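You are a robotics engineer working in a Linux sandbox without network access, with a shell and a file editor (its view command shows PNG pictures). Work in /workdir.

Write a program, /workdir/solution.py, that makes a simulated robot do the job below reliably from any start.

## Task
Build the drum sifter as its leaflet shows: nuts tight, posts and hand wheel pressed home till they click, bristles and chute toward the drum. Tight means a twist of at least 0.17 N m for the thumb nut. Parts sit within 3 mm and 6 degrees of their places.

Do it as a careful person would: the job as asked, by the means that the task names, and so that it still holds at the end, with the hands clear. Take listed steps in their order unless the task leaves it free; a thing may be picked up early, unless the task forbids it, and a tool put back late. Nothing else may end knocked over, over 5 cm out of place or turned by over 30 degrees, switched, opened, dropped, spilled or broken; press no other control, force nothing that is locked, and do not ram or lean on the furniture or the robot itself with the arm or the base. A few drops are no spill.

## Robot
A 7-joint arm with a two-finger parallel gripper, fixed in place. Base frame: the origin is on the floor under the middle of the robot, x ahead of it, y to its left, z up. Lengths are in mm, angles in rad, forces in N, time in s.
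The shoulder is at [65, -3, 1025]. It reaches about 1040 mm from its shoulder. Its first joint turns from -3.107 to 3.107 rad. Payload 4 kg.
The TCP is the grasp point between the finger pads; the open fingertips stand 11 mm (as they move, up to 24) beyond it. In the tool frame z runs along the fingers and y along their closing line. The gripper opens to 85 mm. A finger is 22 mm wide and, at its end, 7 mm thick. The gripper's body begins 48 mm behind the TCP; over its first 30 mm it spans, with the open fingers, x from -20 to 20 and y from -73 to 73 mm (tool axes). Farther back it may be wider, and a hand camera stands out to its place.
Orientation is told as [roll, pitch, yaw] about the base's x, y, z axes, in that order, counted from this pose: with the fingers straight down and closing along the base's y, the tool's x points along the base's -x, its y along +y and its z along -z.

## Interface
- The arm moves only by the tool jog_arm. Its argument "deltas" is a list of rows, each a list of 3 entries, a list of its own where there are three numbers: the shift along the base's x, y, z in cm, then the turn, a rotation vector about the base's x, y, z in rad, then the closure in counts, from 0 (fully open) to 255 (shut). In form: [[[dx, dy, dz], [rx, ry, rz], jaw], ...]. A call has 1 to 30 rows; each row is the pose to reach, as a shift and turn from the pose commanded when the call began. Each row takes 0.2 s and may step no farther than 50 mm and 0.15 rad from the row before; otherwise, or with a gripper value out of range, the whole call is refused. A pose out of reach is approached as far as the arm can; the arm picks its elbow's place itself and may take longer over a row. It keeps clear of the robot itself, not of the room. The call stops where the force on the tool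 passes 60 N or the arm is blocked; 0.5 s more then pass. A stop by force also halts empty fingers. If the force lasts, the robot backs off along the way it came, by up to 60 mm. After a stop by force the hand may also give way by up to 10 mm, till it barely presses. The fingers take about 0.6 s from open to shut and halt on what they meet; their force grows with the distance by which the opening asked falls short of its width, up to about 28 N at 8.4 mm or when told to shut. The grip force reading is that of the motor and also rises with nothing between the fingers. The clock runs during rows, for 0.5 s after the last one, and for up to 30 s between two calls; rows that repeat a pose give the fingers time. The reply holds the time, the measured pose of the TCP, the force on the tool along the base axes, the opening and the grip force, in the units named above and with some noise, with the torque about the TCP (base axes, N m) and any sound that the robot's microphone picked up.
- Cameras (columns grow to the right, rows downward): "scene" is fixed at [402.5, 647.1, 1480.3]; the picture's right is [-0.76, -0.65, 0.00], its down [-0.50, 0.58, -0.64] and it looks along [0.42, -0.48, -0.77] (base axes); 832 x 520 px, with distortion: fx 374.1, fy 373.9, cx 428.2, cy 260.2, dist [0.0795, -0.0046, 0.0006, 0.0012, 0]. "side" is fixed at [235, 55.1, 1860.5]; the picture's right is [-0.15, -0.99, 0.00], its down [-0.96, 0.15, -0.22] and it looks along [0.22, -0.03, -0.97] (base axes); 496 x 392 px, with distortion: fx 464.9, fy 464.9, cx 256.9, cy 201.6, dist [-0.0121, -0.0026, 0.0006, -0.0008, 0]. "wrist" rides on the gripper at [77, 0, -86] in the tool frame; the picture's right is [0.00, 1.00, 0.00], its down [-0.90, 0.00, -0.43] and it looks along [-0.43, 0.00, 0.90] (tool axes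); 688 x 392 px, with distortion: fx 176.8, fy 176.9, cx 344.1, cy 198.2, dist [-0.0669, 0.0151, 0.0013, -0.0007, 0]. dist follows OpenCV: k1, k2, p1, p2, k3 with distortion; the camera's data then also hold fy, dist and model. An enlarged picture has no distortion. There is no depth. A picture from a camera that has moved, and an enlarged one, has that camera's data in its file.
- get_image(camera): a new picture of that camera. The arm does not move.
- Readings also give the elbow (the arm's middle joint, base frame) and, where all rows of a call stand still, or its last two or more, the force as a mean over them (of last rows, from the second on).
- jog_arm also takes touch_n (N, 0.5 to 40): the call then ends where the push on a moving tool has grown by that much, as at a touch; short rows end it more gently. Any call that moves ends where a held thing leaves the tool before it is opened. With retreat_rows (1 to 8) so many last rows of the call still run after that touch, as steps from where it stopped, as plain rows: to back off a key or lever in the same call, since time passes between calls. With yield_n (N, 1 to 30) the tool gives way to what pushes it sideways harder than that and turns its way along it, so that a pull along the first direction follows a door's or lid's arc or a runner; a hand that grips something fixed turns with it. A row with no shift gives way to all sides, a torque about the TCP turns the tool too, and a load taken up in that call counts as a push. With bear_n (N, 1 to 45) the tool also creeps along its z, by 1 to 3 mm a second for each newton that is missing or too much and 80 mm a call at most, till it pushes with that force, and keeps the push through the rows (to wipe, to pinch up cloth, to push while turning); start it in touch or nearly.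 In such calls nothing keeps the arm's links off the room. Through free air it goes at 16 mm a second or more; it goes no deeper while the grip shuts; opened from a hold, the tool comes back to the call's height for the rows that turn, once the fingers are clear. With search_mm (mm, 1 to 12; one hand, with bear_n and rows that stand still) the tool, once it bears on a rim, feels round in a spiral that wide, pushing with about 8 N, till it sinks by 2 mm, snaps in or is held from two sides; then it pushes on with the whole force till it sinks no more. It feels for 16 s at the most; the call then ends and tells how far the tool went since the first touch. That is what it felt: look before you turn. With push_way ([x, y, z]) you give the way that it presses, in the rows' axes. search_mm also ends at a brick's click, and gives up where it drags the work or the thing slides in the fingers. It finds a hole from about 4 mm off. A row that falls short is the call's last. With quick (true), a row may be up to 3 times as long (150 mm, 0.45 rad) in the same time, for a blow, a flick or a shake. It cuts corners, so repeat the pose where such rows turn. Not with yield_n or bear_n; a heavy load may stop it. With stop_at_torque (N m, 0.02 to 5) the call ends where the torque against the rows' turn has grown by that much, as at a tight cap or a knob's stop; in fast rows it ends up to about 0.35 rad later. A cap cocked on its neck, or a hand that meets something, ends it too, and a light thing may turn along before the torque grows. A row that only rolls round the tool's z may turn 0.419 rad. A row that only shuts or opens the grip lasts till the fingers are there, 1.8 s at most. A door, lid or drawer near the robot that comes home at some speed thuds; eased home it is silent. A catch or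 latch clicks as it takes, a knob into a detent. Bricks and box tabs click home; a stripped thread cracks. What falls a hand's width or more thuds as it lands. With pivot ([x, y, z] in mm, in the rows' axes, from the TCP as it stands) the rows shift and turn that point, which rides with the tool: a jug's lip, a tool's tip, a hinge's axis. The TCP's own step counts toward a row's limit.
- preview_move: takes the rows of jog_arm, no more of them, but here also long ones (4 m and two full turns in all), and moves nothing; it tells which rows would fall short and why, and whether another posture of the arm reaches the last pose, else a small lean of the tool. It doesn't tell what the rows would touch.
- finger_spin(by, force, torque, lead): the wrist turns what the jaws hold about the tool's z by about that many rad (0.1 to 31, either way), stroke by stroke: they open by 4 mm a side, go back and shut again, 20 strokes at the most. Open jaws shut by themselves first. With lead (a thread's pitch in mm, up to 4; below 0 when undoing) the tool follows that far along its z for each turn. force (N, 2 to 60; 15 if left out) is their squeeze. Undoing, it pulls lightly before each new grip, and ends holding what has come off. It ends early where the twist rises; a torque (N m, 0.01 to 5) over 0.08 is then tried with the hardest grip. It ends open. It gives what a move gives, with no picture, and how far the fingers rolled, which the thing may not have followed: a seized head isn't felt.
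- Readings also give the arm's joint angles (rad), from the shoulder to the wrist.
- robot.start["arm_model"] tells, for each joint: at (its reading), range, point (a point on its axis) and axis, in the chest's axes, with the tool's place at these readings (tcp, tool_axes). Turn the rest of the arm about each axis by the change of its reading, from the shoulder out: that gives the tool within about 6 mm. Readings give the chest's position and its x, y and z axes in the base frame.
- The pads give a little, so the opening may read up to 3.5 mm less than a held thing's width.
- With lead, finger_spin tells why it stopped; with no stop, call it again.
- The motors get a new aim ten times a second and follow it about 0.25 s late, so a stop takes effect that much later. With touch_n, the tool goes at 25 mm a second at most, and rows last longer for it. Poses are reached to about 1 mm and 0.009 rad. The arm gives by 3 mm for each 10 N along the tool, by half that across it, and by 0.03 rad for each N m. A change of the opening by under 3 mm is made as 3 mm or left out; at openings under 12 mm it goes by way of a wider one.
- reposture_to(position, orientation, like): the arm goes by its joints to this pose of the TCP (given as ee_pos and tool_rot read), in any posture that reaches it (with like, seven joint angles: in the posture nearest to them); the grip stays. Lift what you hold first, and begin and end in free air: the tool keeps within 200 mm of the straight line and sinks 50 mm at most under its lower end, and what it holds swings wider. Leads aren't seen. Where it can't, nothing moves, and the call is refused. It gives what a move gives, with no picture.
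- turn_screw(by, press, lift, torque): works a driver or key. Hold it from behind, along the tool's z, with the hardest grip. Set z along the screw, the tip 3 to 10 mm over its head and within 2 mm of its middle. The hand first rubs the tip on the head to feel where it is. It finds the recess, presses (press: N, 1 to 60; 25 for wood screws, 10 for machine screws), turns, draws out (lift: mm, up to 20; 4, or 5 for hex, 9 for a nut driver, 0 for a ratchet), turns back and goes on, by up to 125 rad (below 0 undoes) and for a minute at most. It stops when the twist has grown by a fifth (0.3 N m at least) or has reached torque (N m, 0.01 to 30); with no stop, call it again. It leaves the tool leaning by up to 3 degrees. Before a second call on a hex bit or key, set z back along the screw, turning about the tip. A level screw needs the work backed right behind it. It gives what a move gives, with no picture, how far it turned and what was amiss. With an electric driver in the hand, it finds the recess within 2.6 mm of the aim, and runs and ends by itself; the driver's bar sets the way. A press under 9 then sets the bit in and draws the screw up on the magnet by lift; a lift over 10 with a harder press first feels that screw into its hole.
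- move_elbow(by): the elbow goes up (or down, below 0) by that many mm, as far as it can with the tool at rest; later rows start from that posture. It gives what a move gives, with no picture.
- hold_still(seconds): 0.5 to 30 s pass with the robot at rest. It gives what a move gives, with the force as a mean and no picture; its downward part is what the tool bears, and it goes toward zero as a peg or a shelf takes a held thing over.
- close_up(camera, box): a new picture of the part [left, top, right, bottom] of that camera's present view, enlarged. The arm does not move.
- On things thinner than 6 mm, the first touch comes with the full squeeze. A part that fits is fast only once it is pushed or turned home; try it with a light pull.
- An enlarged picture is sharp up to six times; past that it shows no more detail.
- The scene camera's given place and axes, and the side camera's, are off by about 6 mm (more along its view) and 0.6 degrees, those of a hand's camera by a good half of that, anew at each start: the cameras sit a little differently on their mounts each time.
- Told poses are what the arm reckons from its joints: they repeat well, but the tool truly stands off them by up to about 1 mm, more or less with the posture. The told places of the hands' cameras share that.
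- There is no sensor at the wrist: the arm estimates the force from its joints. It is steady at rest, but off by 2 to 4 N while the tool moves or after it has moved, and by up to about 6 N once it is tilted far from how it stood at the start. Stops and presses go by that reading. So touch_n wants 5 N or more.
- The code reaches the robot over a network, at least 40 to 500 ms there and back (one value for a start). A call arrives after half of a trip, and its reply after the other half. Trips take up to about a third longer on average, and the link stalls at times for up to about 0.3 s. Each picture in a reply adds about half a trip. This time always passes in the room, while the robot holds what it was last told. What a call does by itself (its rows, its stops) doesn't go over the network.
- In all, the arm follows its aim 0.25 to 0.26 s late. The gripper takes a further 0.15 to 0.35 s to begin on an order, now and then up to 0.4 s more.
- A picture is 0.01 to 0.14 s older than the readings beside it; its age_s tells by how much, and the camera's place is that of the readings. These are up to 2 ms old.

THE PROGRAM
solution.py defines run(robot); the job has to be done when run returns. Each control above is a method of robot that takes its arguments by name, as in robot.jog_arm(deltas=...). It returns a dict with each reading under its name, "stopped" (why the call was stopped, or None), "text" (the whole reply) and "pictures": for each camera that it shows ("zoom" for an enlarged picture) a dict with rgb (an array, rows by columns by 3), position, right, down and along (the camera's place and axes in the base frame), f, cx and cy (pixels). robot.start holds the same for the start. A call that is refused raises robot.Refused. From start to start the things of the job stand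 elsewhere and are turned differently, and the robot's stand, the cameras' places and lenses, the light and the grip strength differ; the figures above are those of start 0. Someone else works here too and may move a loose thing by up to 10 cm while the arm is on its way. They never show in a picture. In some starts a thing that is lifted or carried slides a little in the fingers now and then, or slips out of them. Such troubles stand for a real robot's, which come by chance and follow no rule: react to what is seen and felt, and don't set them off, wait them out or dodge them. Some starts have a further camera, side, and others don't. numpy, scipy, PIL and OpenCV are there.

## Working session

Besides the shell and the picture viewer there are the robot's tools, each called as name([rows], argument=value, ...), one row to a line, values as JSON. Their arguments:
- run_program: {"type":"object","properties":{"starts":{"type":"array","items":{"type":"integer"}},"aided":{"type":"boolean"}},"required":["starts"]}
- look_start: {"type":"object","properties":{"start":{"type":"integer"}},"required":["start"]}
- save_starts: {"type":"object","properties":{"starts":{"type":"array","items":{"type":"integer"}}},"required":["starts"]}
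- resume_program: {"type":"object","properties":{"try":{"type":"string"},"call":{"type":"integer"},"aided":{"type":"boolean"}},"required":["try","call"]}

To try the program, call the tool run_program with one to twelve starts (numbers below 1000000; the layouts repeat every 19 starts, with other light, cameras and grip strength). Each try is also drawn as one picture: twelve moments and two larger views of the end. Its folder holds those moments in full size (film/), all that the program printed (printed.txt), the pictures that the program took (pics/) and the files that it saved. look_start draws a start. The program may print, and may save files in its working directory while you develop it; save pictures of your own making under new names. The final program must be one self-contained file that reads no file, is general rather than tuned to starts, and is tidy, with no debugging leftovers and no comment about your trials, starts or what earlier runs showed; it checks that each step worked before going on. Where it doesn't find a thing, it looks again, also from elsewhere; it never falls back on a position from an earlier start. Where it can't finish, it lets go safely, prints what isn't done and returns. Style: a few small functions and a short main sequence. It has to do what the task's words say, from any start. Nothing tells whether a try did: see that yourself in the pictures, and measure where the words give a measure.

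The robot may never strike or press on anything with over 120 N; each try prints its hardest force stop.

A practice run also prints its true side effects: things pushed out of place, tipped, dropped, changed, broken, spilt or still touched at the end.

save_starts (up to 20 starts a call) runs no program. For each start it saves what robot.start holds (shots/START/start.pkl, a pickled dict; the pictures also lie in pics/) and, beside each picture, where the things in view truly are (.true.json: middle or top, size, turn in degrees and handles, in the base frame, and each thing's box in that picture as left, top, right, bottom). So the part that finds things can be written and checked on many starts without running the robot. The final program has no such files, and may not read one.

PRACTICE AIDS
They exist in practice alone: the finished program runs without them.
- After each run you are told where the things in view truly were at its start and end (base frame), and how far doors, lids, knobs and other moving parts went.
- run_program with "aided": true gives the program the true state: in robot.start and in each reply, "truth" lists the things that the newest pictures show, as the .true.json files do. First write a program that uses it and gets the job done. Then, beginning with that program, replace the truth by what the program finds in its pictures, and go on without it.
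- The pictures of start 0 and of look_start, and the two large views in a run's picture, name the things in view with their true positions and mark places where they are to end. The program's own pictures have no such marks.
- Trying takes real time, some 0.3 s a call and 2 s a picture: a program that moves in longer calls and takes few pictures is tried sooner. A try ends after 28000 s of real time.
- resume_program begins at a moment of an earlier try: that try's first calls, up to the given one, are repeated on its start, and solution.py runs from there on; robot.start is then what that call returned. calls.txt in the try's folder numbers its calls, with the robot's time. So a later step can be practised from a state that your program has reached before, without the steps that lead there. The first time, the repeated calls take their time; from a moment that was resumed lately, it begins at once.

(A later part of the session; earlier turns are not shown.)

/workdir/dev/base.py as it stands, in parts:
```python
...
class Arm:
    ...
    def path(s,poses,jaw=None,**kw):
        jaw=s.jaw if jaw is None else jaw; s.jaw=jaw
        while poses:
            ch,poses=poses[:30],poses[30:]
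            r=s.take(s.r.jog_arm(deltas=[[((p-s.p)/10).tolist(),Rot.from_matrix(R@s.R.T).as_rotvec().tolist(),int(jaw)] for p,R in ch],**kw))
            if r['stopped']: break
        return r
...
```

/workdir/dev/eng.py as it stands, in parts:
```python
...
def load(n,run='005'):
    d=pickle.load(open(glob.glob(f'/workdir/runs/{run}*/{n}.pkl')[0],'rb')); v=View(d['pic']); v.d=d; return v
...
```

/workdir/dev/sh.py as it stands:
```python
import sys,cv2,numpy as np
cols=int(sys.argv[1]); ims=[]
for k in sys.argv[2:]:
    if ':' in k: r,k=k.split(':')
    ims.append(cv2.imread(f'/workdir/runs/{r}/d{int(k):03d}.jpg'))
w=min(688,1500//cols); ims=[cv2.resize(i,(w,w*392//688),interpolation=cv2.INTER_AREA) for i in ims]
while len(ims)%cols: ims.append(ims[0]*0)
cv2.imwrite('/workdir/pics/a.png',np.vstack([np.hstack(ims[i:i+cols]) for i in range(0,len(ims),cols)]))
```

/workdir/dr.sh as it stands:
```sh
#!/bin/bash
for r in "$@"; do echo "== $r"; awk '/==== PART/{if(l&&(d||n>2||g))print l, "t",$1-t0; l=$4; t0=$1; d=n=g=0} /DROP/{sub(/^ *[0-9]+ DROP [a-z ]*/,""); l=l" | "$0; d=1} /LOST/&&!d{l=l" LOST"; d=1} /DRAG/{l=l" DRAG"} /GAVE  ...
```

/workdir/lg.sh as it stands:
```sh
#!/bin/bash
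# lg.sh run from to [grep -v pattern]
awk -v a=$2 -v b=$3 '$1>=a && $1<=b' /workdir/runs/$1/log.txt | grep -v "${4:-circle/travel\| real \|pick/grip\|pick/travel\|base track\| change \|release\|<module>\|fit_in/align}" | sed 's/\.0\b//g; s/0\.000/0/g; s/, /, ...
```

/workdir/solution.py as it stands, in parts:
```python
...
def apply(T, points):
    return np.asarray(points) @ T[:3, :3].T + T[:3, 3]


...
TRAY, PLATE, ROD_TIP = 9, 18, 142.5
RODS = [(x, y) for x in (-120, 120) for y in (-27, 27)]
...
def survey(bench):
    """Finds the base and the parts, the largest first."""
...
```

```bash
cd /workdir && ./sm.sh 028_start112 | cut -c1-1800; ./dr.sh 028_start112 028_start113 028_start108 028_start111
```

```text
== 028_start112  1327 real 1236 cpu 260 MB 784 | Not done: the stand and all after it. robot s 1327 real 1236 
 | 116 long: @ s0 [1.1 0.4 0.00] | 193 short: @ s-0 [0.8 -0.1 0.00] | 246 stand: @ s1 [0.2 0.0 0.01] | 309 stand: @ LOST @ p67 p35 picktouch@373 @ p56 p37 picktouch@401 @ p93 p45 picktouch@426 @ p108 p55 picktouch@447 @ p120 p65 picktouch@467 @ p127 p65 picktouch@488 @ p138 p66 picktouch@508 @ p134 p62 picktouch@527 | 530 post: low0.24 wide0.46 @ LOST @ p1010 p1010 p99 s2 @ p1010 p270 H3/11 PARK s2 low0.34 @ p32 s2 snap | 737 post: @ s2 snap | 790 post: @ s2 snap | 838 post: low0.29 wide0.58 low0.33 low0.24 @ H18/21 pres s2 snap | 1105 brush: @ LOST @ s1 [0.4 -0.9 0.08] s1 [0.9 -0.7 0.07] | 1222 hopper: @ LOST low0.32 wide0.62 [8.1 -0.8 0.22] s1 [1.0 0.8 0.03]
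== 028_start112
stand p0 | 8/17 at [-249.5, 7.7] h 58.5 p66 p35 p56 p37 p93 p44 p108 p55 p120 p65 p127 p64 p138 p66 p134 p62 GAVEUP t 221
post p0 | 7/23 at [159.2, 55.8] h 79.3 p1010 p1010 p98 DRAG p1010 p270 p31 t 207
brush p8 | 7/25 at [192.5, -98.8] h 64.5 p6 p0 t 117
hopper p1 | 20/22 at [-107.5, -0.0] h 164 p0
== 028_start113
stand p1 | 31/37 at [79.3, -35.3] h 170 p1180 p19 p34 p41 p48 p57 p59 p45 p54 GAVEUP t 247
post p0 | 25/30 at [-94.0, 58.8] h 76 p1020 p1040 p1040 p1040 p1040 p1040 p1020 p615 p90 p123 t 174
post p0 | 4/28 at [297.4, 6.7] h 54.3 p0 p37 t 117
post p0 | 5/13 at [158.7, 68.3] h 46 p1010 p1030 p1030 p1030 p264 DRAG p234 p270 t 131
brush p15 | 5/23 at [233.3, -18.8] h 76.4 p6 t 86
hopper p1 | 5/25 at [-262.4, -95.7] h 42.8 p23
== 028_start108
long p1 | 11/14 at [-36.0, -0.0] h 53 p0 t 114
short p1 | 33/35 at [70.0, -0.0] h 53 t 53
stand p0 | 21/32 at [5.2, -135.9] h 48 p1020 p34 p1020 p273 p1030 p271 p1030 p272 p1030 p272 p1030 p272 p1030 p271 p1030 p273 GAVEUP t 363
post p0 | 34/37 at [-120.0, 60.0] h 97.5 p1020 p1110 p1020 p1120 p1020 p1120 p1110 p1020 p1110 GAVEUP t 108
post p0 | 7/16 at [62.2, 109.2] h 46 GAVEUP t 255
post p0
== 028_start111
short p3 | 6/36 at [52.0, -133.6] h 95.6 p4 t 101
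keeper p29 | 2/34 at [-444.7, 87.2] h 35 p30 t 96
nut p1 | 1/22 at [-464.4, -109.0] h 36.3 p4110 p485 p2160 p485 p0 p40 p4110 p519 p2160 p484 p2160 p484 p2160 p484 GAVEUP t 352
nut p7 | 14/26 at [-318.6, -30.3] h 48 p11 t 268
nut p4 | 22/28 at [107.0, -79.6] h 170 p18 t 253
nut p5 | 11/36 at [-91.6, -171.1] h 45.3 p1 t 269
wheel p18 | 8/23 at [289.3, -170.9] h 44.6 p12 p18 t 106
post p3 | 11/29 at [149.1, -111.7] h 62 p108 p60 p29 t 141
post p4 | 1/27 at [323.9, 114.6] h 45.8 p52 p19 p1020 p69 p1020 p47 p1020 p40 p1020 p42 p2 t 466
post GAVEUP
```

```bash
cd /workdir && ./lg.sh 028_start112 355 430 "circle/travel\| real \|base track" 240
```

```text
  357   . _dropping/travel [541.3,282.7,847] F [-2.6,1.1,0.1] w 24.9 q [0.1,0.4,1.3,-0.2] 
  361   . _dropping/travel [576.5,245.5,860.8] F [-1.7,-0.4,0.7] w 24.9 q [0.1,-0.2,1.4,-0.7] 
  361 found stand 105 [0.66,0.71] <572.1 294 775.6 | 1.405 1.393 -1.064> moved [-0.2,0.3,0.5] pics [33,34]
  361 offset stand 80.2 -44.8 1.83
  361 plan 66.9 skew 0 w 80 gc 14 lean [45.1,60] q [[1.2,0.9,0.7,1.6],[-0.7,1.8,2.4,0.7]]
  361 plan 35.3 skew 0 w 80 gc 10 lean [45.1,45.1] q [[1.2,0.9,-2.4,1.6],[-0.2,1.4,-0.2,1.4]]
  366   . pick/grip [576.1,245.3,860.9] F [-2.2,-0.8,0] w 85.3 q [0.1,-0.2,1.4,-0.7] 
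  371   . _dropping/travel [571.7,251.9,852.1] F [1.1,2.3,-1.1] w 85.3 q [-0.8,-0.2,0.6,1.7] 
  371 found stand hover [0.69] <571.9 293.5 777 | 1.408 1.391 -1.066> moved [-0.4,-0.5,1.3] pics [35]
  373   . handle/pick [572.7,252.4,826.9] F [0.7,1.8,-0.8] w 85.3 q [-0.8,-0.2,0.6,1.7] stopped in row 3 TOUCH
  374   . release/grip [572.7,252.1,826.9] F [0.8,1.4,-0.9] w 85.3 q [-0.8,-0.2,0.6,1.7] 
  376   . pick/release [571.4,230.6,867.9] F [1,2.3,-1.5] w 85.3 q [-0.8,-0.2,0.7,1.7] 
  378   . straighten/raise_elbow [571.4,230.6,867.9] F [0.6,1.9,-0.9] w 85.3 q [-0.3,-0.8,0.9,2.1] out of reach,approached as far as the arm can: row 1
  381   . _dropping/travel [571,126.6,840.6] F [-1.4,1,-0.1] w 85.3 q [0,-0.4,0.9,1.7] 
  385   . _dropping/travel [568.2,247.9,862.2] F [-0.1,-1.8,0.3] w 85.3 q [0.1,0.2,0.9,1.7] 
  385 found stand 105 [0.57,0.64] <571.7 294.4 776.4 | 1.411 1.389 -1.060> moved [-0.2,1,-0.7] pics [36,37]
  385 offset stand 80.7 -44.2 1.84
  385 plan 56.2 skew 0 w 80 gc 14 lean [45.3,60] q [[1.2,0.9,0.7,1.6],[-0.7,1.8,2.4,0.7]]
  385 plan 37 skew 0 w 80 gc 10 lean [45.3,45.1] q [[1.2,0.9,-2.4,1.6],[-0.2,1.4,-0.2,1.4]]
  388   . pick/grip [568.2,247.9,862.4] F [-0.3,-1.8,0.3] w 85.3 q [0.1,0.2,0.9,1.7] 
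  395   . _dropping/travel [570.8,245.8,906.2] F [-0.7,1.6,-0.4] w 85.3 q [0.4,-0.9,1.3,-0.4] 
  398   . _dropping/travel [571,246.9,859.3] F [1.7,2,-1.2] w 85.3 q [0.4,-1.2,1.2,-0.8] 
  398 found stand hover [0.63] <571.8 292.9 775.9 | 1.413 1.388 -1.061> moved [0,-1.5,-0.4] pics [38]
  401   . handle/pick [571.7,244.9,825.1] F [1.5,2.4,0] w 85.3 q [0.4,-1.3,1.1,-0.7] stopped in row 4 TOUCH
  401   . release/grip [570.9,245.2,825.6] F [0.5,0.3,-1.1] w 85.3 q [0.4,-1.3,1.1,-0.7] 
  403   . pick/release [570.4,224.7,866.8] F [0.1,1.3,-1.4] w 85.3 q [0.4,-1.2,1.2,-0.8] 
  407   . _dropping/travel [484,282.6,865.9] F [-1.5,-0.3,0.8] w 85.3 q [0.5,-0.4,1,-0.7] 
  408   . straighten/raise_elbow [484,282.7,866] F [0,0.2,1.4] w 85.3 q [0.4,-0.3,1,-0.7] out of reach,approached as far as the arm can: row 1
  412   . _dropping/travel [574.3,241.2,860.6] F [-1.3,0.3,0.1] w 85.3 q [0.5,-0.6,1.2,-1.1] 
  412 found stand 105 [0.53,0.57] <572.4 293.7 777 | 1.411 1.409 -1.065> moved [0.6,0.9,0.5] pics [39,40]
  412 offset stand 80.1 -44.1 1.85
  412 plan 93.1 skew 0 w 80 gc 12 lean [45.8,60] q [[1.2,0.9,0.7,1.6],[-0.7,1.8,2.4,0.7]]
  412 plan 44.8 skew 0 w 80 gc 10 lean [45.8,45.1] q [[1.2,0.9,-2.4,1.6],[-0.2,1.4,-0.2,1.4]]
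  415   . pick/grip [574.3,241.2,860.7] F [-1.5,0.2,0.2] w 85.3 q [0.5,-0.6,1.2,-1.1] 
  416   . straighten/raise_elbow [574.4,241,860.8] F [-0.7,-0.1,-0.4] w 85.3 q [0.4,-0.6,1.2,-1.1] out of reach,approached as far as the arm can: row 1
  423   . _dropping/travel [572.1,252.2,853.8] F [1.1,1.5,-1.1] w 85.3 q [-0.6,-0.5,0.7,1.9] 
  423 found stand hover [0.66] <572.1 292.9 777.8 | 1.411 1.409 -1.065> moved [-0.3,-0.8,0.8] pics [41]
  426   . handle/pick [572.9,251.3,826.8] F [0.3,2.4,0.3] w 85.3 q [-0.6,-0.5,0.7,1.9] stopped in row 3 TOUCH
  426   . release/grip [572.1,251.3,827] F [-0.2,2.4,-0.4] w 85.3 q [-0.6,-0.5,0.7,1.9] 
  428   . pick/release [571.6,230.2,867.3] F [-0.1,2.1,-2.4] w 85.3 q [-0.6,-0.5,0.8,1.9] 
  430   . straighten/raise_elbow [571.9,230,867.2] F [0.8,1.9,0.2] w 85.3 q [-0.2,-0.8,0.9,2.1] out of reach,approached as far as the arm can: row 1
```

```bash
cd /workdir && grep -n "PART stand" runs/028_start113/log.txt; awk '/PART stand/{n++} n==2' runs/028_start113/log.txt | awk '/GAVE UP/{exit} {print}' | grep -v "circle/travel\| real \|base track" | sed 's/\.0\b//g; s/0\.000/0/g; s/, /,/g' | cut -c1-220 | head -70
```

```text
149:  272 ==== PART stand <120.0 0.0 18.0 | 0.000 0.000 0.000>
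287:  519 ==== PART stand <-120.0 0.0 18.0 | 0.000 0.000 0.000>
  519 ==== PART stand <-120 0 18 | 0 0 0>
  522   . _dropping/travel [166.8,661.7,895.5] F [0.8,0.6,0.6] w 84.8 q [0.2,-0.2,1.5,-0.2] 
  528   . _dropping/travel [172.3,679.1,896.8] F [-0.4,0.3,-0.2] w 84.8 q [-0,0.3,1.5,1.6] 
  528 found stand 105 [0.65,0.61] <176.4 679.6 749.5 | -0 -0 2.356> moved [0.4,-0.1,0.6] pics [59,60]
  528 offset stand 192 -8.01 0.00215
  528 plan 0.402 skew 0 w 18 gc 0 lean [0,0] q [[-0,1.4,0.6,0.6],[-0,1,0.4,1.3]]
  531   . pick/grip [172.3,679.1,896.9] F [-0.4,0.2,-0.2] w 30.1 q [-0,0.3,1.5,1.6] 
  536   . _dropping/travel [176.3,679.5,926.7] F [0,-0.3,0.6] w 30.1 q [0.2,-0.2,1.6,-0.6] 
  536 found stand hover [0.69] <176.1 679.3 748.4 | 0 -0 -0.784> moved [-0.4,-0.3,-1.1] pics [61]
  540   . handle/pick [176,678.7,865.5] F [-0.8,-0.3,1.7] w 30.1 q [0.2,-0.2,1.5,-0.5] 
  541   . handle/pick [176.7,679.2,840.9] F [-0.2,0,1.6] w 30.1 q [0.2,-0.2,1.4,-0.5] 
  542   . pick/grip [176.7,679.2,841.2] F [-0.3,0.2,1.6] w 18 q [0.2,-0.2,1.4,-0.5] 
  544   . handle [176.1,679.2,876.9] F [-0.1,0.4,-0.5] w 18 q [0.2,-0.2,1.5,-0.5] 
  544 goal 0538
  544 path 11 h [45,45,58,114,170,171] xy [[-309,29],[-232,-5],[-120,0]]
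  548   . _dropping/travel [289.8,525.1,1000.6] F [0.2,-0.5,-0.4] w 18 q [0.2,-0.1,1.4,-0.3] 
  548 hold 0 0.56/0.51 <-0.3 -0.3 -0.1 | -0 0.003 -0.004> pic 63
  548 change <0.1 1.3 -0.1 | 0 -0.003 0.003>
  551   . fit_in/align [290.6,524.1,986.6] F [-0.2,0.1,0.3] w 18 q [0.2,-0.2,1.4,-0.3] 
  551 hold 0 0.55/0.50 <-0.1 0.1 -0.3 | -0.001 -0.001 -0> pic 65
  551 change <-0.1 -0 0.3 | 0.001 0.001 0>
  552   . fit_in/align [290.6,524.2,985.9] F [0,0.4,0] w 18 q [0.2,-0.2,1.4,-0.3] 
  559   . lay/advance [290.2,524.6,925.1] F [-0.4,-0.1,-0.1] w 18 q [0.2,-0.2,1.2,-0.3] 
  566   . lay/advance [290.5,524.7,868.9] F [1.1,0.3,0.4] w 18 q [0.2,-0.2,1.1,-0.3] 
  569   . advance [290.2,523.6,850.4] F [0.5,-0.1,1] w 18 q [0.2,-0.2,1.1,-0.2] stopped in row 12 TOUCH
  569 short 0.38
  570   . release/grip [290.3,523.6,850.5] F [0.6,0.2,1] w 25.2 q [0.2,-0.2,1.1,-0.2] 
  572   . handle/release [290.4,522.9,900.7] F [2.1,0.7,0.1] w 25.2 q [0.2,-0.1,1.2,-0.3] 
  574   . _dropping/travel [241.6,476.7,932.3] F [0.5,0.4,2.1] w 25.2 q [0.2,-0.2,1.5,-0.3] 
  578   . _dropping/travel [241.7,467.3,927.3] F [1.5,0,0.7] w 25.2 q [0.2,0.5,1.4,0.1] 
  578 found stand 105 [0.75,0.81] <290 523.8 757.6 | 0 -0 -0.778> moved [0.4,0.6,-0.5] pics [66,67]
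  578 offset stand 0.198 0.124 0.00436
  578 ==== PART post <-120 60 18 | 0 0 0>
  585   . _dropping/travel [546,220.8,932.3] F [1.7,-1,1.8] w 25.2 q [0.4,0.4,1,0.2] 
  590   . _dropping/travel [543.8,230.7,932.8] F [-1.5,1.4,0.2] w 25.2 q [0.2,-0.8,1.1,-0] 
  590 found post 115 [0.55,0.66] <627.4 259.7 748.8 | 0 -0 0.827> moved [-0.2,0,-0.1] pics [68,69]
  590 offset post 426 -8.71 0
  590 plan 0 skew 0 w 14 gc 0 lean [0,0] q [[0,1.2,0.9,1],[0,1.2,0.3,1]]
  592   . pick/grip [543.9,230.8,932.8] F [-1.6,1.3,0.2] w 25.2 q [0.2,-0.8,1.1,-0] 
  595   . _dropping/travel [627,260.6,948.2] F [1.3,-1.1,0.2] w 25.2 q [0.5,-0.3,1.5,-0.7] 
  595 found post hover [0.78] <627.3 260 748.8 | 0 0 -0.482> moved [-0.1,0.3,0] pics [70]
  599   . handle/pick [627.3,259.9,888] F [-0.2,-0.9,2.2] w 25.2 q [0.5,-0.4,1.3,-0.7] 
  600   . handle/pick [628,259.4,863.4] F [-1,0.7,2] w 25.2 q [0.5,-0.4,1.2,-0.7] 
  601   . pick/grip [627.9,259.3,863.4] F [-1.1,0.5,2.1] w 14 q [0.5,-0.4,1.2,-0.7] 
  603   . handle [627.8,259,898.6] F [0.4,-0.1,-0.7] w 14 q [0.5,-0.4,1.3,-0.7] 
  603 goal 1.01
  604   . straighten/raise_elbow [627.7,259.2,898.1] F [0,-0.4,0.1] w 14 q [0.4,-0.3,1.3,-0.7] out of reach,approached as far as the arm can: row 1
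  604 path 26 h [45,54,54,54,48,44,44,44,48,76,76,76,76] xy [[305,50],[86,-140],[-120,60]]
  604 DROP post 25/30 at [-94,58.8] h 76
  611   . travel/cut [350.2,547.5,930.4] F [0.1,-0.3,0.3] w 36.4 q [0.1,-0.1,1.4,-0.6] 
  613   . cut/grip [350.1,547.4,930.5] F [0.5,0,0.2] w 0 q [0.1,-0.1,1.3,-0.6] 
  613 LOST post <350 547.5 739.5 | 0.003 -0.007 0.447>
  614   . release/grip [350.1,547.4,930.5] F [0.5,0,0.2] w 20.9 q [0.1,-0.1,1.3,-0.6] 
  616   . handle/release [350.3,547.9,981.1] F [-0.3,-0.3,0.3] w 20.9 q [0.1,-0.1,1.5,-0.6] 
  618   . _dropping/travel [287.9,522.6,938.2] F [0.9,-0.6,1.5] w 20.9 q [0,-0.2,1.6,-0.7] 
  623   . _dropping/travel [301,490.4,934.2] F [2.1,-0.1,1] w 20.9 q [0,0.6,1.4,0.2] 
  623 found post 115 [0.34,0.13] <409.4 552.6 745.2 | -1.568 -0.246 0.525> moved [24.6,71.6,-68.7] pics [71,72]
  628   . _dropping/travel [328.6,603.4,831.7] F [0.8,-0.7,1.3] w 20.9 q [0,0.6,1.1,0.2] 
  632   . _dropping/travel [382.7,512,838.8] F [-1.4,-0.2,0.7] w 20.9 q [-0.4,-0.2,1.3,0.4] 
  632 found post 115 [0.42,0.49] <409.2 551.7 745.9 | -1.537 -0.381 0.381> moved [0,-0.2,-1.1] pics [73,74]
  632 offset post 66.8 -86.5 1.57
  632 plan 1.02e+03 skew 0 w 14 gc 0 lean [46.9,45] q [[-0.7,2,-0.7,0],[-1.5,0.6,2.2,1.8]]
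  632 plan 1.04e+03 skew 0 w 14 gc 0 lean [46.9,30.1] q [[-0.7,2,-0.7,0],[-1.8,0.3,2.4,2.4]]
  632 plan 1.04e+03 skew 0 w 14 gc 0 lean [46.9,30.1] q [[-0.7,2,-0.7,0],[-1.8,0.3,2.4,2.4]]
  632 plan 1.04e+03 skew 0 w 14 gc 0 lean [46.9,30.1] q [[-0.7,2,-0.7,0],[-1.8,0.3,2.4,2.4]]
  632 plan 1.04e+03 skew 0 w 14 gc 0 lean [46.9,30.1] q [[-0.7,2,-0.7,0],[-1.8,0.3,2.4,2.4]]
  632 plan 1.04e+03 skew 0 w 14 gc 0 lean [46.9,30.1] q [[-0.7,2,-0.7,0],[-1.8,0.3,2.4,2.4]]
  643   . _dropping/travel [373.1,597.9,842.4] F [-0.2,-0.4,0.7] w 20.9 q [-0.2,0.2,1.3,0.4] 
  649   . _dropping/travel [378,615.5,843.7] F [-1.4,0.3,1.3] w 20.9 q [0.1,-0.4,1.3,-1.7] 
  649 found post 115 [0.44,0.47] <409 551.7 747.7 | -1.538 -0.375 0.375> moved [0.2,0.2,1.8] pics [75,76]
```

```bash
cd /workdir && ./lg.sh 028_start113 272 440 "circle/travel\| real \|base track\|release/\|pick/grip" 200 | head -90; python3 dev/sh.py 3 028_start112:33 028_start112:35 028_start112:36 028_start112:38 028_start112:39 028_start112:41
```

```text
  272   . _dropping/travel [301,379.6,841.7] F [1.3,-0.2,1.5] w 10.1 q [0.2,0.4,1,-1.1] 
  272 found short pan 98.1 [0.63,0.72] <424 391.5 757.6 | -0 -0 2.355> moved [0.1,1.1,-2.4] pics [22,23]
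  272 offset short pan 0.779 0.128 0.00313
  272 ==== PART stand <120 0 18 | 0 0 0>
  278   . _dropping/travel [94.4,606.2,876] F [0.3,0.7,0.4] w 10.1 q [-0.2,0.3,0.8,-0.6] 
  282   . _dropping/travel [134.6,642.5,919] F [-1.2,0.5,0.8] w 10.1 q [-0.5,-0.3,1.2,-0.6] 
  282 found stand 105 [0.73,0.78] <140.8 714.7 748.2 | 0 -0 -0.784> moved [0.1,-0.4,-0.4] pics [24,25]
  282 offset stand 480 -9.26 0506
  282 plan 1.64 skew 0 w 18 gc 0 lean [15,15] q [[-0.2,1,0.8,0.9],[0,0.5,-0.1,1.8]]
  286   . straighten/raise_elbow [134.5,642.4,919.2] F [-1.6,1.2,1.5] w 30.1 q [-0.1,-0.6,1.3,-0.5] out of reach,approached as far as the arm can: row 1
  289   . _dropping/travel [134.1,707.7,924.5] F [-0.2,-0.3,0.6] w 30.1 q [0.2,-0,1.2,-0.7] 
  289 found stand hover [0.73] <140.5 714.3 748.1 | -0 -0 2.359> moved [-0.3,-0.4,-0.1] pics [26]
  292   . handle/pick [133.5,707.7,863.6] F [-1,0.8,1.6] w 30.1 q [0.2,-0,1.1,-0.7] 
  294   . handle/pick [138.5,711.8,840] F [-0.6,-0.2,1.2] w 30.1 q [0.2,-0,1,-0.7] 
  297   . handle [138.7,711.6,875.8] F [-0.1,0.2,-1.9] w 18 q [0.3,-0,1.1,-0.7] 
  297 goal 0.633
  297 path 33 h [44,43,43,43,43,43,53,53,43,46,62,62,48,76,114,170,171] xy [[-358,29],[-244,-87],[120,0]]
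  297 DROP stand 31/37 at [79.3,-35.3] h 170
  300   . travel/cut [25.8,740.5,875.3] F [-1.2,0.2,-0.1] w 18 q [0.2,-0,1.3,-0.9] 
  306   . travel/cut [403.5,357.1,1002.9] F [-0.3,0.9,-0.3] w 40.3 q [0.2,-0.1,0.9,0.1] heard: thud
  307   . cut/grip [403.4,357.2,1002.9] F [-0.3,1,-0.3] w 0 q [0.2,-0.1,0.9,0.1] 
  307 LOST stand <405.1 359.5 739.7 | 0.007 0.003 2.363>
  310   . handle/release [398.2,351.8,1051.6] F [-0.1,1.8,-0.8] w 24.8 q [0.2,-0.1,1,0.1] 
  313   . _dropping/travel [390.5,346.1,884.9] F [-0.4,0.3,0.8] w 24.8 q [0.2,-0.1,0.9,0.1] 
  317   . _dropping/travel [356.8,303.2,909.8] F [0.6,1.1,0.3] w 24.8 q [0.3,0.7,0.9,0.1] 
  317 found stand 105 [0.25,0.1] <396.1 350.3 797.6 | 0.602 1.864 1.864> moved [19.9,31.4,7.9] pics [27,28]
  322   . _dropping/travel [294.6,380.3,990.6] F [0.8,-0.6,1] w 24.8 q [0.2,0.5,0.9,-0] 
  327   . _dropping/travel [427.2,249.8,992.6] F [-2.3,1.2,0.6] w 24.8 q [0.4,-0.7,1,0.2] 
  328   . straighten/raise_elbow [427.2,249.8,992.5] F [-2.3,1.2,0.6] w 24.8 q [0.4,-0.7,1,0.2] out of reach,approached as far as the arm can: row 1
  332   . _dropping/travel [419.4,375.4,1019.1] F [0.1,0.8,0] w 24.8 q [0.4,-0.2,1.4,0.1] 
  332 found stand 260 [0.57,0.14] <406 360 799.7 | -1.185 0.353 -0.594> moved [28.2,38.4,27.4] pics [29,30,31]
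  336   . _dropping/travel [385.7,351.7,940.7] F [0.2,0.6,1.6] w 24.8 q [0.3,-0.2,1.5,0.1] 
  340   . _dropping/travel [367.6,364.1,937.1] F [1.6,-1.1,1.5] w 24.8 q [0.4,0.4,1.3,0.2] 
  340 found stand 105 [0.53,0.63] <406.3 360.4 799.6 | -1.185 0.354 -0.596> moved [0.3,0.3,-0.1] pics [32,33]
  340 offset stand 49.7 9.5 1.22
  340 plan 1.18e+03 skew 2 w 80 gc 10 lean [82.4,60] q [[-1.2,2.3,0.8,0],[-0.9,1.4,2.5,1.3]]
  340 plan 19.2 skew 0 w 18 gc 0 lean [10,61.1] q [[-0.1,1.3,-0,1.1],[0.7,1.5,-2.4,1.5]]
  347   . _dropping/travel [452.6,426.4,924.4] F [-0.6,-0.1,1.2] w 30.1 q [0.3,-0.1,1.5,0.2] 
  347 found stand hover [0.63] <405.9 359.4 799.2 | -1.185 0.353 -0.596> moved [-0.4,-0.9,-0.4] pics [34]
  350   . handle/pick [452.5,426.2,863.7] F [0.3,0,1.3] w 30.1 q [0.3,-0.2,1.4,0.2] 
  352   . handle/pick [450.9,422.2,839] F [0.2,-0.9,2] w 30.1 q [0.3,-0.2,1.3,0.2] 
  354   . handle [450.9,422,874.5] F [1.1,0.1,-1.5] w 18 q [0.3,-0.2,1.4,0.2] 
  354 goal 20.5
  354 path 20 h [75,77,68,63,44,40,37,34,33,34] xy [[72,11],[7,-116],[-83,-178]]
  361   . _dropping/travel [204.1,375.4,860.2] F [-2.7,2.6,0.4] w 18 q [-0.5,-0.5,1.1,2.1] 
  361 hold 0 0.61/0.56 <-1.4 0.9 -0.1 | 0.002 0.011 0.002> pic 35
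  363   . park/present [203.7,374.7,846.3] F [-2.2,2.5,0.7] w 18 q [-0.5,-0.5,1.1,2.1] 
  367   . park/advance [203.4,375.4,825.8] F [-2.3,1.5,3.2] w 18 q [-0.5,-0.5,1.1,2.2] stopped in row 17 TOUCH
  367 short 1.7
  369   . handle/release [227.4,365.4,860.7] F [-2.4,2.2,1.1] w 25.2 q [-0.5,-0.5,1.2,2.1] 
  372   . straighten/raise_elbow [227.4,365.3,860.7] F [-3,1.4,2] w 25.2 q [0,-0.8,1.4,2.4] out of reach,approached as far as the arm can: row 1
  375   . _dropping/travel [268.8,277.7,857.2] F [-1.5,1,2] w 25.2 q [0.4,-0.6,1.3,1.7] 
  378   . _dropping/travel [208.9,364.8,885.4] F [0.9,0.3,0.2] w 25.2 q [0.3,-0.1,0.8,1.7] 
  378 found stand 105 [0.63,0.07] <181.9 368.5 749.5 | -0.677 1.276 0.782> moved [20,36,-31.1] pics [36,37]
  382   . _dropping/travel [227.9,400,853.7] F [0.6,0.1,2.1] w 25.2 q [0.3,-0.2,0.8,1.8] 
  386   . _dropping/travel [288.1,314.1,826.1] F [-1.4,1,1.7] w 25.2 q [0.3,-0.6,1.2,1.7] 
  386 found stand 105 [0.61,0.65] <182.1 368.5 749.1 | -0.675 1.275 0.781> moved [0.2,0,-0.3] pics [38,39]
  386 offset stand 255 -49.7 1.9
  386 plan 34.8 skew 0 w 80 gc 14 lean [20.1,60] q [[0.1,1.1,0.2,1.5],[-0.9,1.4,2.5,1.3]]
  393   . _dropping/travel [214.8,416.5,854.6] F [0.8,-0.2,0.9] w 84.8 q [0.7,-0.5,1.4,0.2] 
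  393 found stand hover [0.72] <181.3 368.2 748.6 | -1.472 -0.782 -1.766> moved [-0.9,-0.3,-0.5] pics [40]
  396   . handle/pick [216.9,419.3,825.6] F [0.9,-1.2,1.5] w 84.8 q [0.7,-0.5,1.3,0.2] stopped in row 4 TOUCH
  398   . pick/release [222,427.3,873.9] F [0.7,0.3,0.7] w 84.8 q [0.7,-0.5,1.4,0.2] 
  400   . straighten/raise_elbow [222.1,427.4,874] F [0.6,-0.1,0.7] w 84.8 q [0.4,-0.3,1.4,0] out of reach,approached as far as the arm can: row 1
  402   . _dropping/travel [212.4,412.1,855.2] F [0,-0.4,2.1] w 84.8 q [0.5,-0.4,1.2,-0.1] 
  403   . straighten/raise_elbow [212.5,412.1,855.2] F [-0.5,-0.2,1.5] w 84.8 q [0.3,-0.3,1.2,-0.2] out of reach,approached as far as the arm can: row 1
  408   . _dropping/travel [204.7,409.6,855.8] F [0.8,0.2,0.2] w 84.8 q [-0.1,0.4,0.9,1.1] 
  408 found stand 105 [0.66,0.67] <181.6 368.6 749 | -1.462 -0.772 -1.770> moved [0.3,0.4,1] pics [41,42]
  408 offset stand 255 -49.3 1.89
  408 plan 41.1 skew 0 w 80 gc 10 lean [19.4,60] q [[0.1,1.1,0.2,1.5],[-0.9,1.4,2.5,1.3]]
  416   . _dropping/travel [212.8,413.4,847] F [0.4,0.4,2.3] w 84.8 q [0.2,-0.2,1.3,-0] 
  416 found stand hover [0.72] <181.7 368.6 748.9 | -0.669 1.266 0.790> moved [0,0,-0.2] pics [43]
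  418   . handle/pick [212.5,414.5,830.4] F [0.1,-0.1,4.2] w 84.8 q [0.2,-0.2,1.2,-0] stopped in row 3 TOUCH
  420   . pick/release [217.9,421.3,878.9] F [0.2,0.9,2.3] w 84.8 q [0.2,-0.2,1.4,-0.1] 
  422   . _dropping/travel [212.3,413,856.2] F [-0.2,-1.1,0.7] w 84.8 q [0.3,-0.3,1.2,-0.2] 
  428   . _dropping/travel [205.6,410,855.8] F [0.5,0.3,1.1] w 84.8 q [-0.1,0.4,0.9,1.1] 
  428 found stand 105 [0.67,0.72] <181.9 368.8 749 | -0.662 1.264 0.798> moved [0.1,0.1,0.4] pics [44,45]
  428 offset stand 255 -49 1.88
  428 plan 48.6 skew 0 w 80 gc 12 lean [19.1,60] q [[0.1,1.1,0.2,1.5],[-0.9,1.4,2.5,1.3]]
  435   . _dropping/travel [213.7,415.2,852.6] F [0.5,-0.4,1.3] w 84.8 q [0.2,-0.2,1.3,-0.1] 
  435 found stand hover [0.72] <181.7 368.5 748.3 | -0.662 1.264 0.798> moved [-0.2,-0.3,-0.6] pics [46]
  437   . handle/pick [215.3,418,826.2] F [1.2,0.6,1.8] w 84.8 q [0.2,-0.2,1.2,-0] stopped in row 4 TOUCH
  440   . pick/release [221.1,425,875.4] F [0.3,0.6,0.3] w 84.8 q [0.2,-0.2,1.3,-0.1] 
```

View /workdir/pics/a.png

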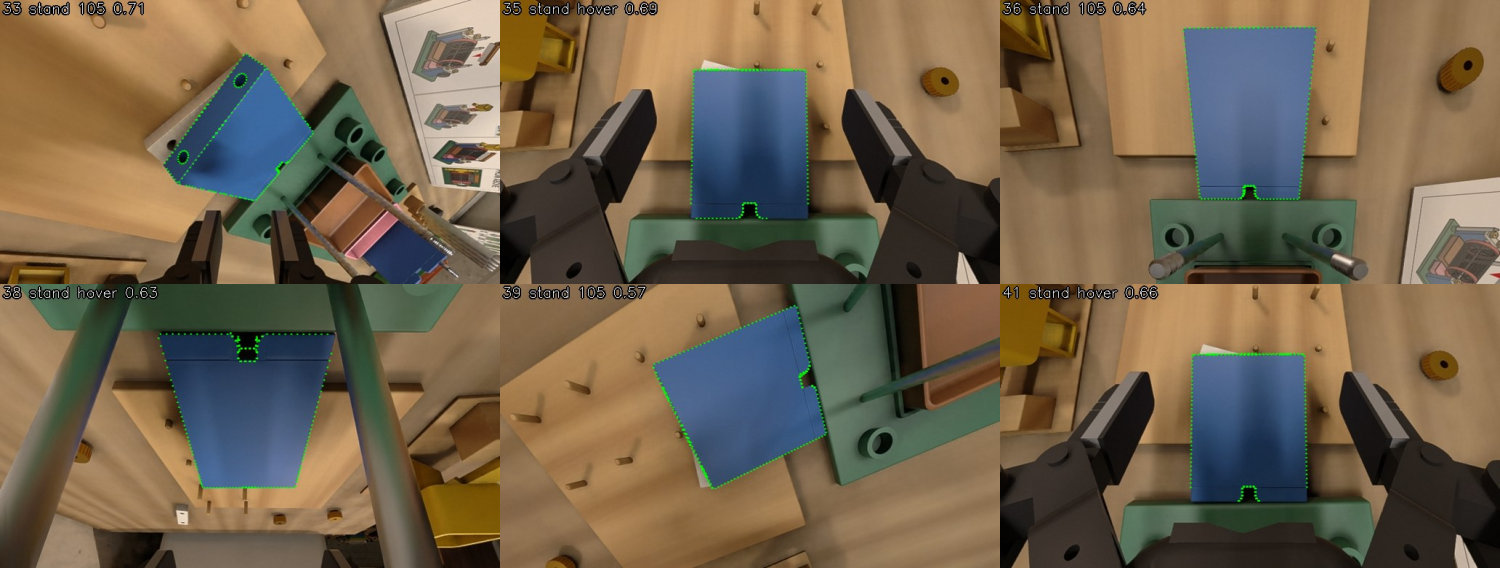

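```bash
cd /workdir && ls runs/028_start113 | grep -v '^d[0-9]\|^v[0-9]' ; sed -n 1,3p runs/028_start113/calls.txt | cut -c1-300; grep -n " 39[0-9]\.[0-9] s\|39[0-9]\.[0-9]" runs/028_start113/calls.txt | cut -c1-400 | head; python3 dev/sh.py 3 028_start113:35 028_start113:38 028_start113:40 028_start113:41 028_start113:43 028_start113:46
```

```text
calib.pkl
calls.txt
film
film.png
log.txt
pics
printed.txt
solution.py
survey.pkl
1 0.8 s jog_arm
2 1.7 s move_elbow
3 7.5 s jog_arm
196:196 393.2 s jog_arm
197:197 393.3 s close_up
198:198 395.7 s jog_arm
199:199 396.6 s jog_arm
200:200 398.2 s jog_arm
201:201 399.8 s move_elbow
```

View /workdir/pics/a.png

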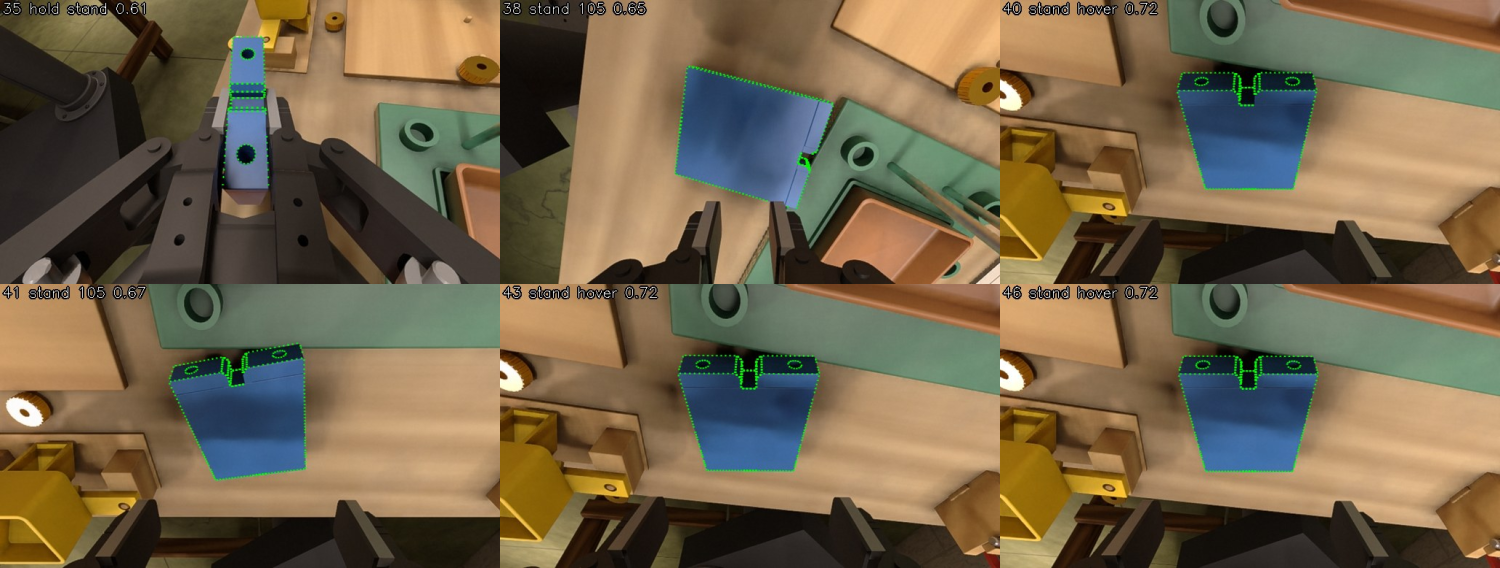

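```bash
cd /workdir && cat > /tmp/t1.py <<'E'
import sys,pickle; sys.path.insert(0,'/workdir')
from solution import *
for run,k,pos in [('028_start113',40,[216.9,419.3,825.6]),('028_start113',43,[212.5,414.5,830.4]),('028_start112',35,[572.7,252.4,826.9]),('028_start112',38,[571.7,244.9,825.1])]:
    s=pickle.load(open(f'runs/{run}/survey.pkl','rb')); v=pickle.load(open(f'runs/{run}/v{k:03d}.pkl','rb'))
    tool=v['views'][0]['told']@inv(s['camera']); h=tool[:3,3].copy(); tool[:3,3]=pos
    tips=apply(s['base'],[(x,y,ROD_TIP) for x,y in RODS])
    print(run,k,'hover',h.round(),'lean',np.degrees(np.arccos(-tool[2,2])).round()); print(apply(inv(tool),tips).round())
E
python3 /tmp/t1.py
```

```text
028_start113 40 hover [215. 418. 854.] lean 20.0
[[  76.   -5.  -87.]
 [ 126.    4. -105.]
 [  39.  232.  -71.]
 [  89.  241.  -89.]]
028_start113 43 hover [213. 415. 847.] lean 20.0
[[  84.   -4.  -85.]
 [ 134.    6. -102.]
 [  45.  233.  -69.]
 [  95.  242.  -87.]]
028_start112 35 hover [570. 252. 852.] lean 45.0
[[ -22.  -24. -101.]
 [ -23.   30. -100.]
 [-192.  -24. -271.]
 [-192.   30. -270.]]
028_start112 38 hover [572. 248. 859.] lean 45.0
[[  16.   23.  -97.]
 [  16.  -31.  -96.]
 [ 185.   23. -267.]
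 [ 185.  -31. -267.]]
```

```bash
cd /workdir && cat dev/pl.py dev/plall.sh; grep -n "TOUCH\|FORCE\|blocked\|limit\|PART\|DROP\|DRAG\|GAVE" runs/028_start111/log.txt | grep -v "advance" | sed 's/\.0\b//g; s/, /,/g' | cut -c1-170
```

```text
from lib import *
def log_plan(part,cost,grip,pose,goal,skew):
    global LAST
    a,b=pose@grip.tool,goal@grip.tool
    LAST=(goal,np.degrees(np.arccos(-np.clip([a[2,2],b[2,2]],-1,1))).round().astype(int).tolist()+[grip.width,'s'*bool(skew),'up%.2f'%(goal@part.kind.twins)[:,2,2].max()])
import lib; lib.log_plan=log_plan
def bench_of(s):
    f=sorted(f for f in glob.glob('/workdir/runs/*/survey.pkl') if int(f.split('start')[1].split('/')[0])%19==s)[-1]; S=pickle.load(open(f,'rb'))
    b=Bench(None); b.base.pose,b.leaflet.pose,b.clutter=S['base'],S['leaflet'],S['clutter'].astype('f4')
    dz=740-S['base'][2,3]; b.base.pose=shift(z=dz)@b.base.pose; b.table=740
    b.parts=[Part(k,p) for k in KIT for p in k.places]
    for p,(_,T) in zip(b.parts,S['parts']):
        T=shift(z=dz)@T; t=min([t for t in truth_of(s) if NAMES[t['name']] is p.shape],key=lambda t:norm(middles(p.shape,T)-t['centre']))
        tilt=np.degrees(np.arccos((T@p.kind.twins)[:,2,2].max().clip(-1,1)))
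        if p.shape is not DRUM and abs(tilt-t['tilt'])>10: T=shift(*t['centre'])@turn(z=t['yaw']*D)@turn(x=t['tilt']*D)@shift(*-p.shape.centre)
        low=lowest(p.shape,T)
        if low<753: T=shift(z=(740 if low<745 else 749)-low)@T
        p.pose=T
    b.spot=b.parts[0].middle; return b
if __name__=='__main__':
  for s in map(int,sys.argv[1:]):
    b=bench_of(s); line='%d:'%s; t=time.time()
    for p in b.parts:
        txt=''
        for k in range(4):
            m=choose_move(b,p,k,False)
            if m.aim is places and m.cost<BAN:
                if m.cost>20 or k: txt+=' %.0f%s'%(m.cost,LAST[1] if max(LAST[1][:2])>20 or LAST[1][3] else '')
                break
            txt+=' P%.0f%s'%(m.cost,LAST[1] if max(LAST[1][:2])>20 or LAST[1][3] else '')
            if m.cost<BAN:
                T=LAST[0]
                if .9<T[2,2]<.99: T=about(shift(*middles(p.shape,T)),swing(T[:3,2],UP))@T; T=shift(z=740-lowest(p.shape,T))@T
                p.pose=T
        else: txt+=' FAIL'
        if txt: line+=' | '+p.kind.name+txt
        p.pose,p.mounted=b.base.pose@p.place,True
    print(line.replace(', ',',').replace("'",'').replace(',,up1.00',''),'t',round(time.time()-t),flush=True)
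export OMP_NUM_THREADS=1; cd /workdir/dev; (python3 pl.py 0 1 2 3 4 5 6 7 8 9 > /tmp/a.txt 2>&1 &  python3 pl.py 10 11 12 13 14 15 16 17 18 >/tmp/b.txt 2>&1; wait); cat /tmp/a.txt /tmp/b.txt
63:  113 ==== PART long pan <-36 0 18 | 0.000 0.000 0.000>
98:  191 ==== PART short pan <70 0 18 | 0.000 0.000 0.000>
116:  221 DROP short pan 6/36 at [52,-133.6] h 95.6
160:  292 ==== PART stand <120 0 18 | 0.000 0.000 0.000>
198:  361 ==== PART stand <-120 0 18 | 0.000 0.000 0.000>
234:  423 ==== PART drum <0 0 112 | 0.000 0.000 0.000>
267:  472 ==== PART keeper <120 0 118 | 0.000 0.000 0.000>
283:  496 DROP keeper 2/34 at [-444.7,87.2] h 35
329:  568 ==== PART keeper <-120 0 118 | 0.000 0.000 0.000>
363:  616 ==== PART nut <-120 -27 130 | 0.000 0.000 0.000>
379:  640 DROP nut 1/22 at [-464.4,-109] h 36.3
479:  830   . handle/pick [362.9,592.4,786.4] F [-0.8,1.4,0.3] w 34.7 q [-0.2,0.2,1.2,1.3] stopped in row 4 TOUCH
570:  968 GAVE UP
571:  968 ==== PART nut <-120 27 130 | 0.000 0.000 0.000>
588:  992 DROP nut 14/26 at [-318.6,-30.3] h 48
633: 1236 ==== PART nut <120 -27 130 | 0.000 0.000 0.000>
650: 1263 DROP nut 22/28 at [107,-79.6] h 170
692: 1489 ==== PART nut <120 27 130 | 0.000 0.000 0.000>
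711: 1519 DROP nut 11/36 at [-91.6,-171.1] h 45.3
754: 1758 ==== PART wheel <141 0 112 | 0.000 1.571 0.000>
770: 1779 DROP wheel 8/23 at [289.3,-170.9] h 44.6
785: 1807   . handle/pick [534.4,136.3,792.2] F [0.1,1.4,1.6] w 59.9 q [0.5,0.3,0.7,-1.9] stopped in row 2 TOUCH
820: 1864 ==== PART post <-120 60 18 | 0.000 0.000 0.000>
885: 1988 ==== PART post <-120 -60 18 | 0.000 0.000 0.000>
904: 2019 DROP post 11/29 at [149.1,-111.7] h 62
970: 2129 ==== PART post <-60 68 18 | 0.000 0.000 0.000>
990: 2163 DROP post 1/27 at [323.9,114.6] h 45.8
1208: 2595 ==== PART post <60 68 18 | 0.000 0.000 0.000>
1295: 2805 GAVE UP
```

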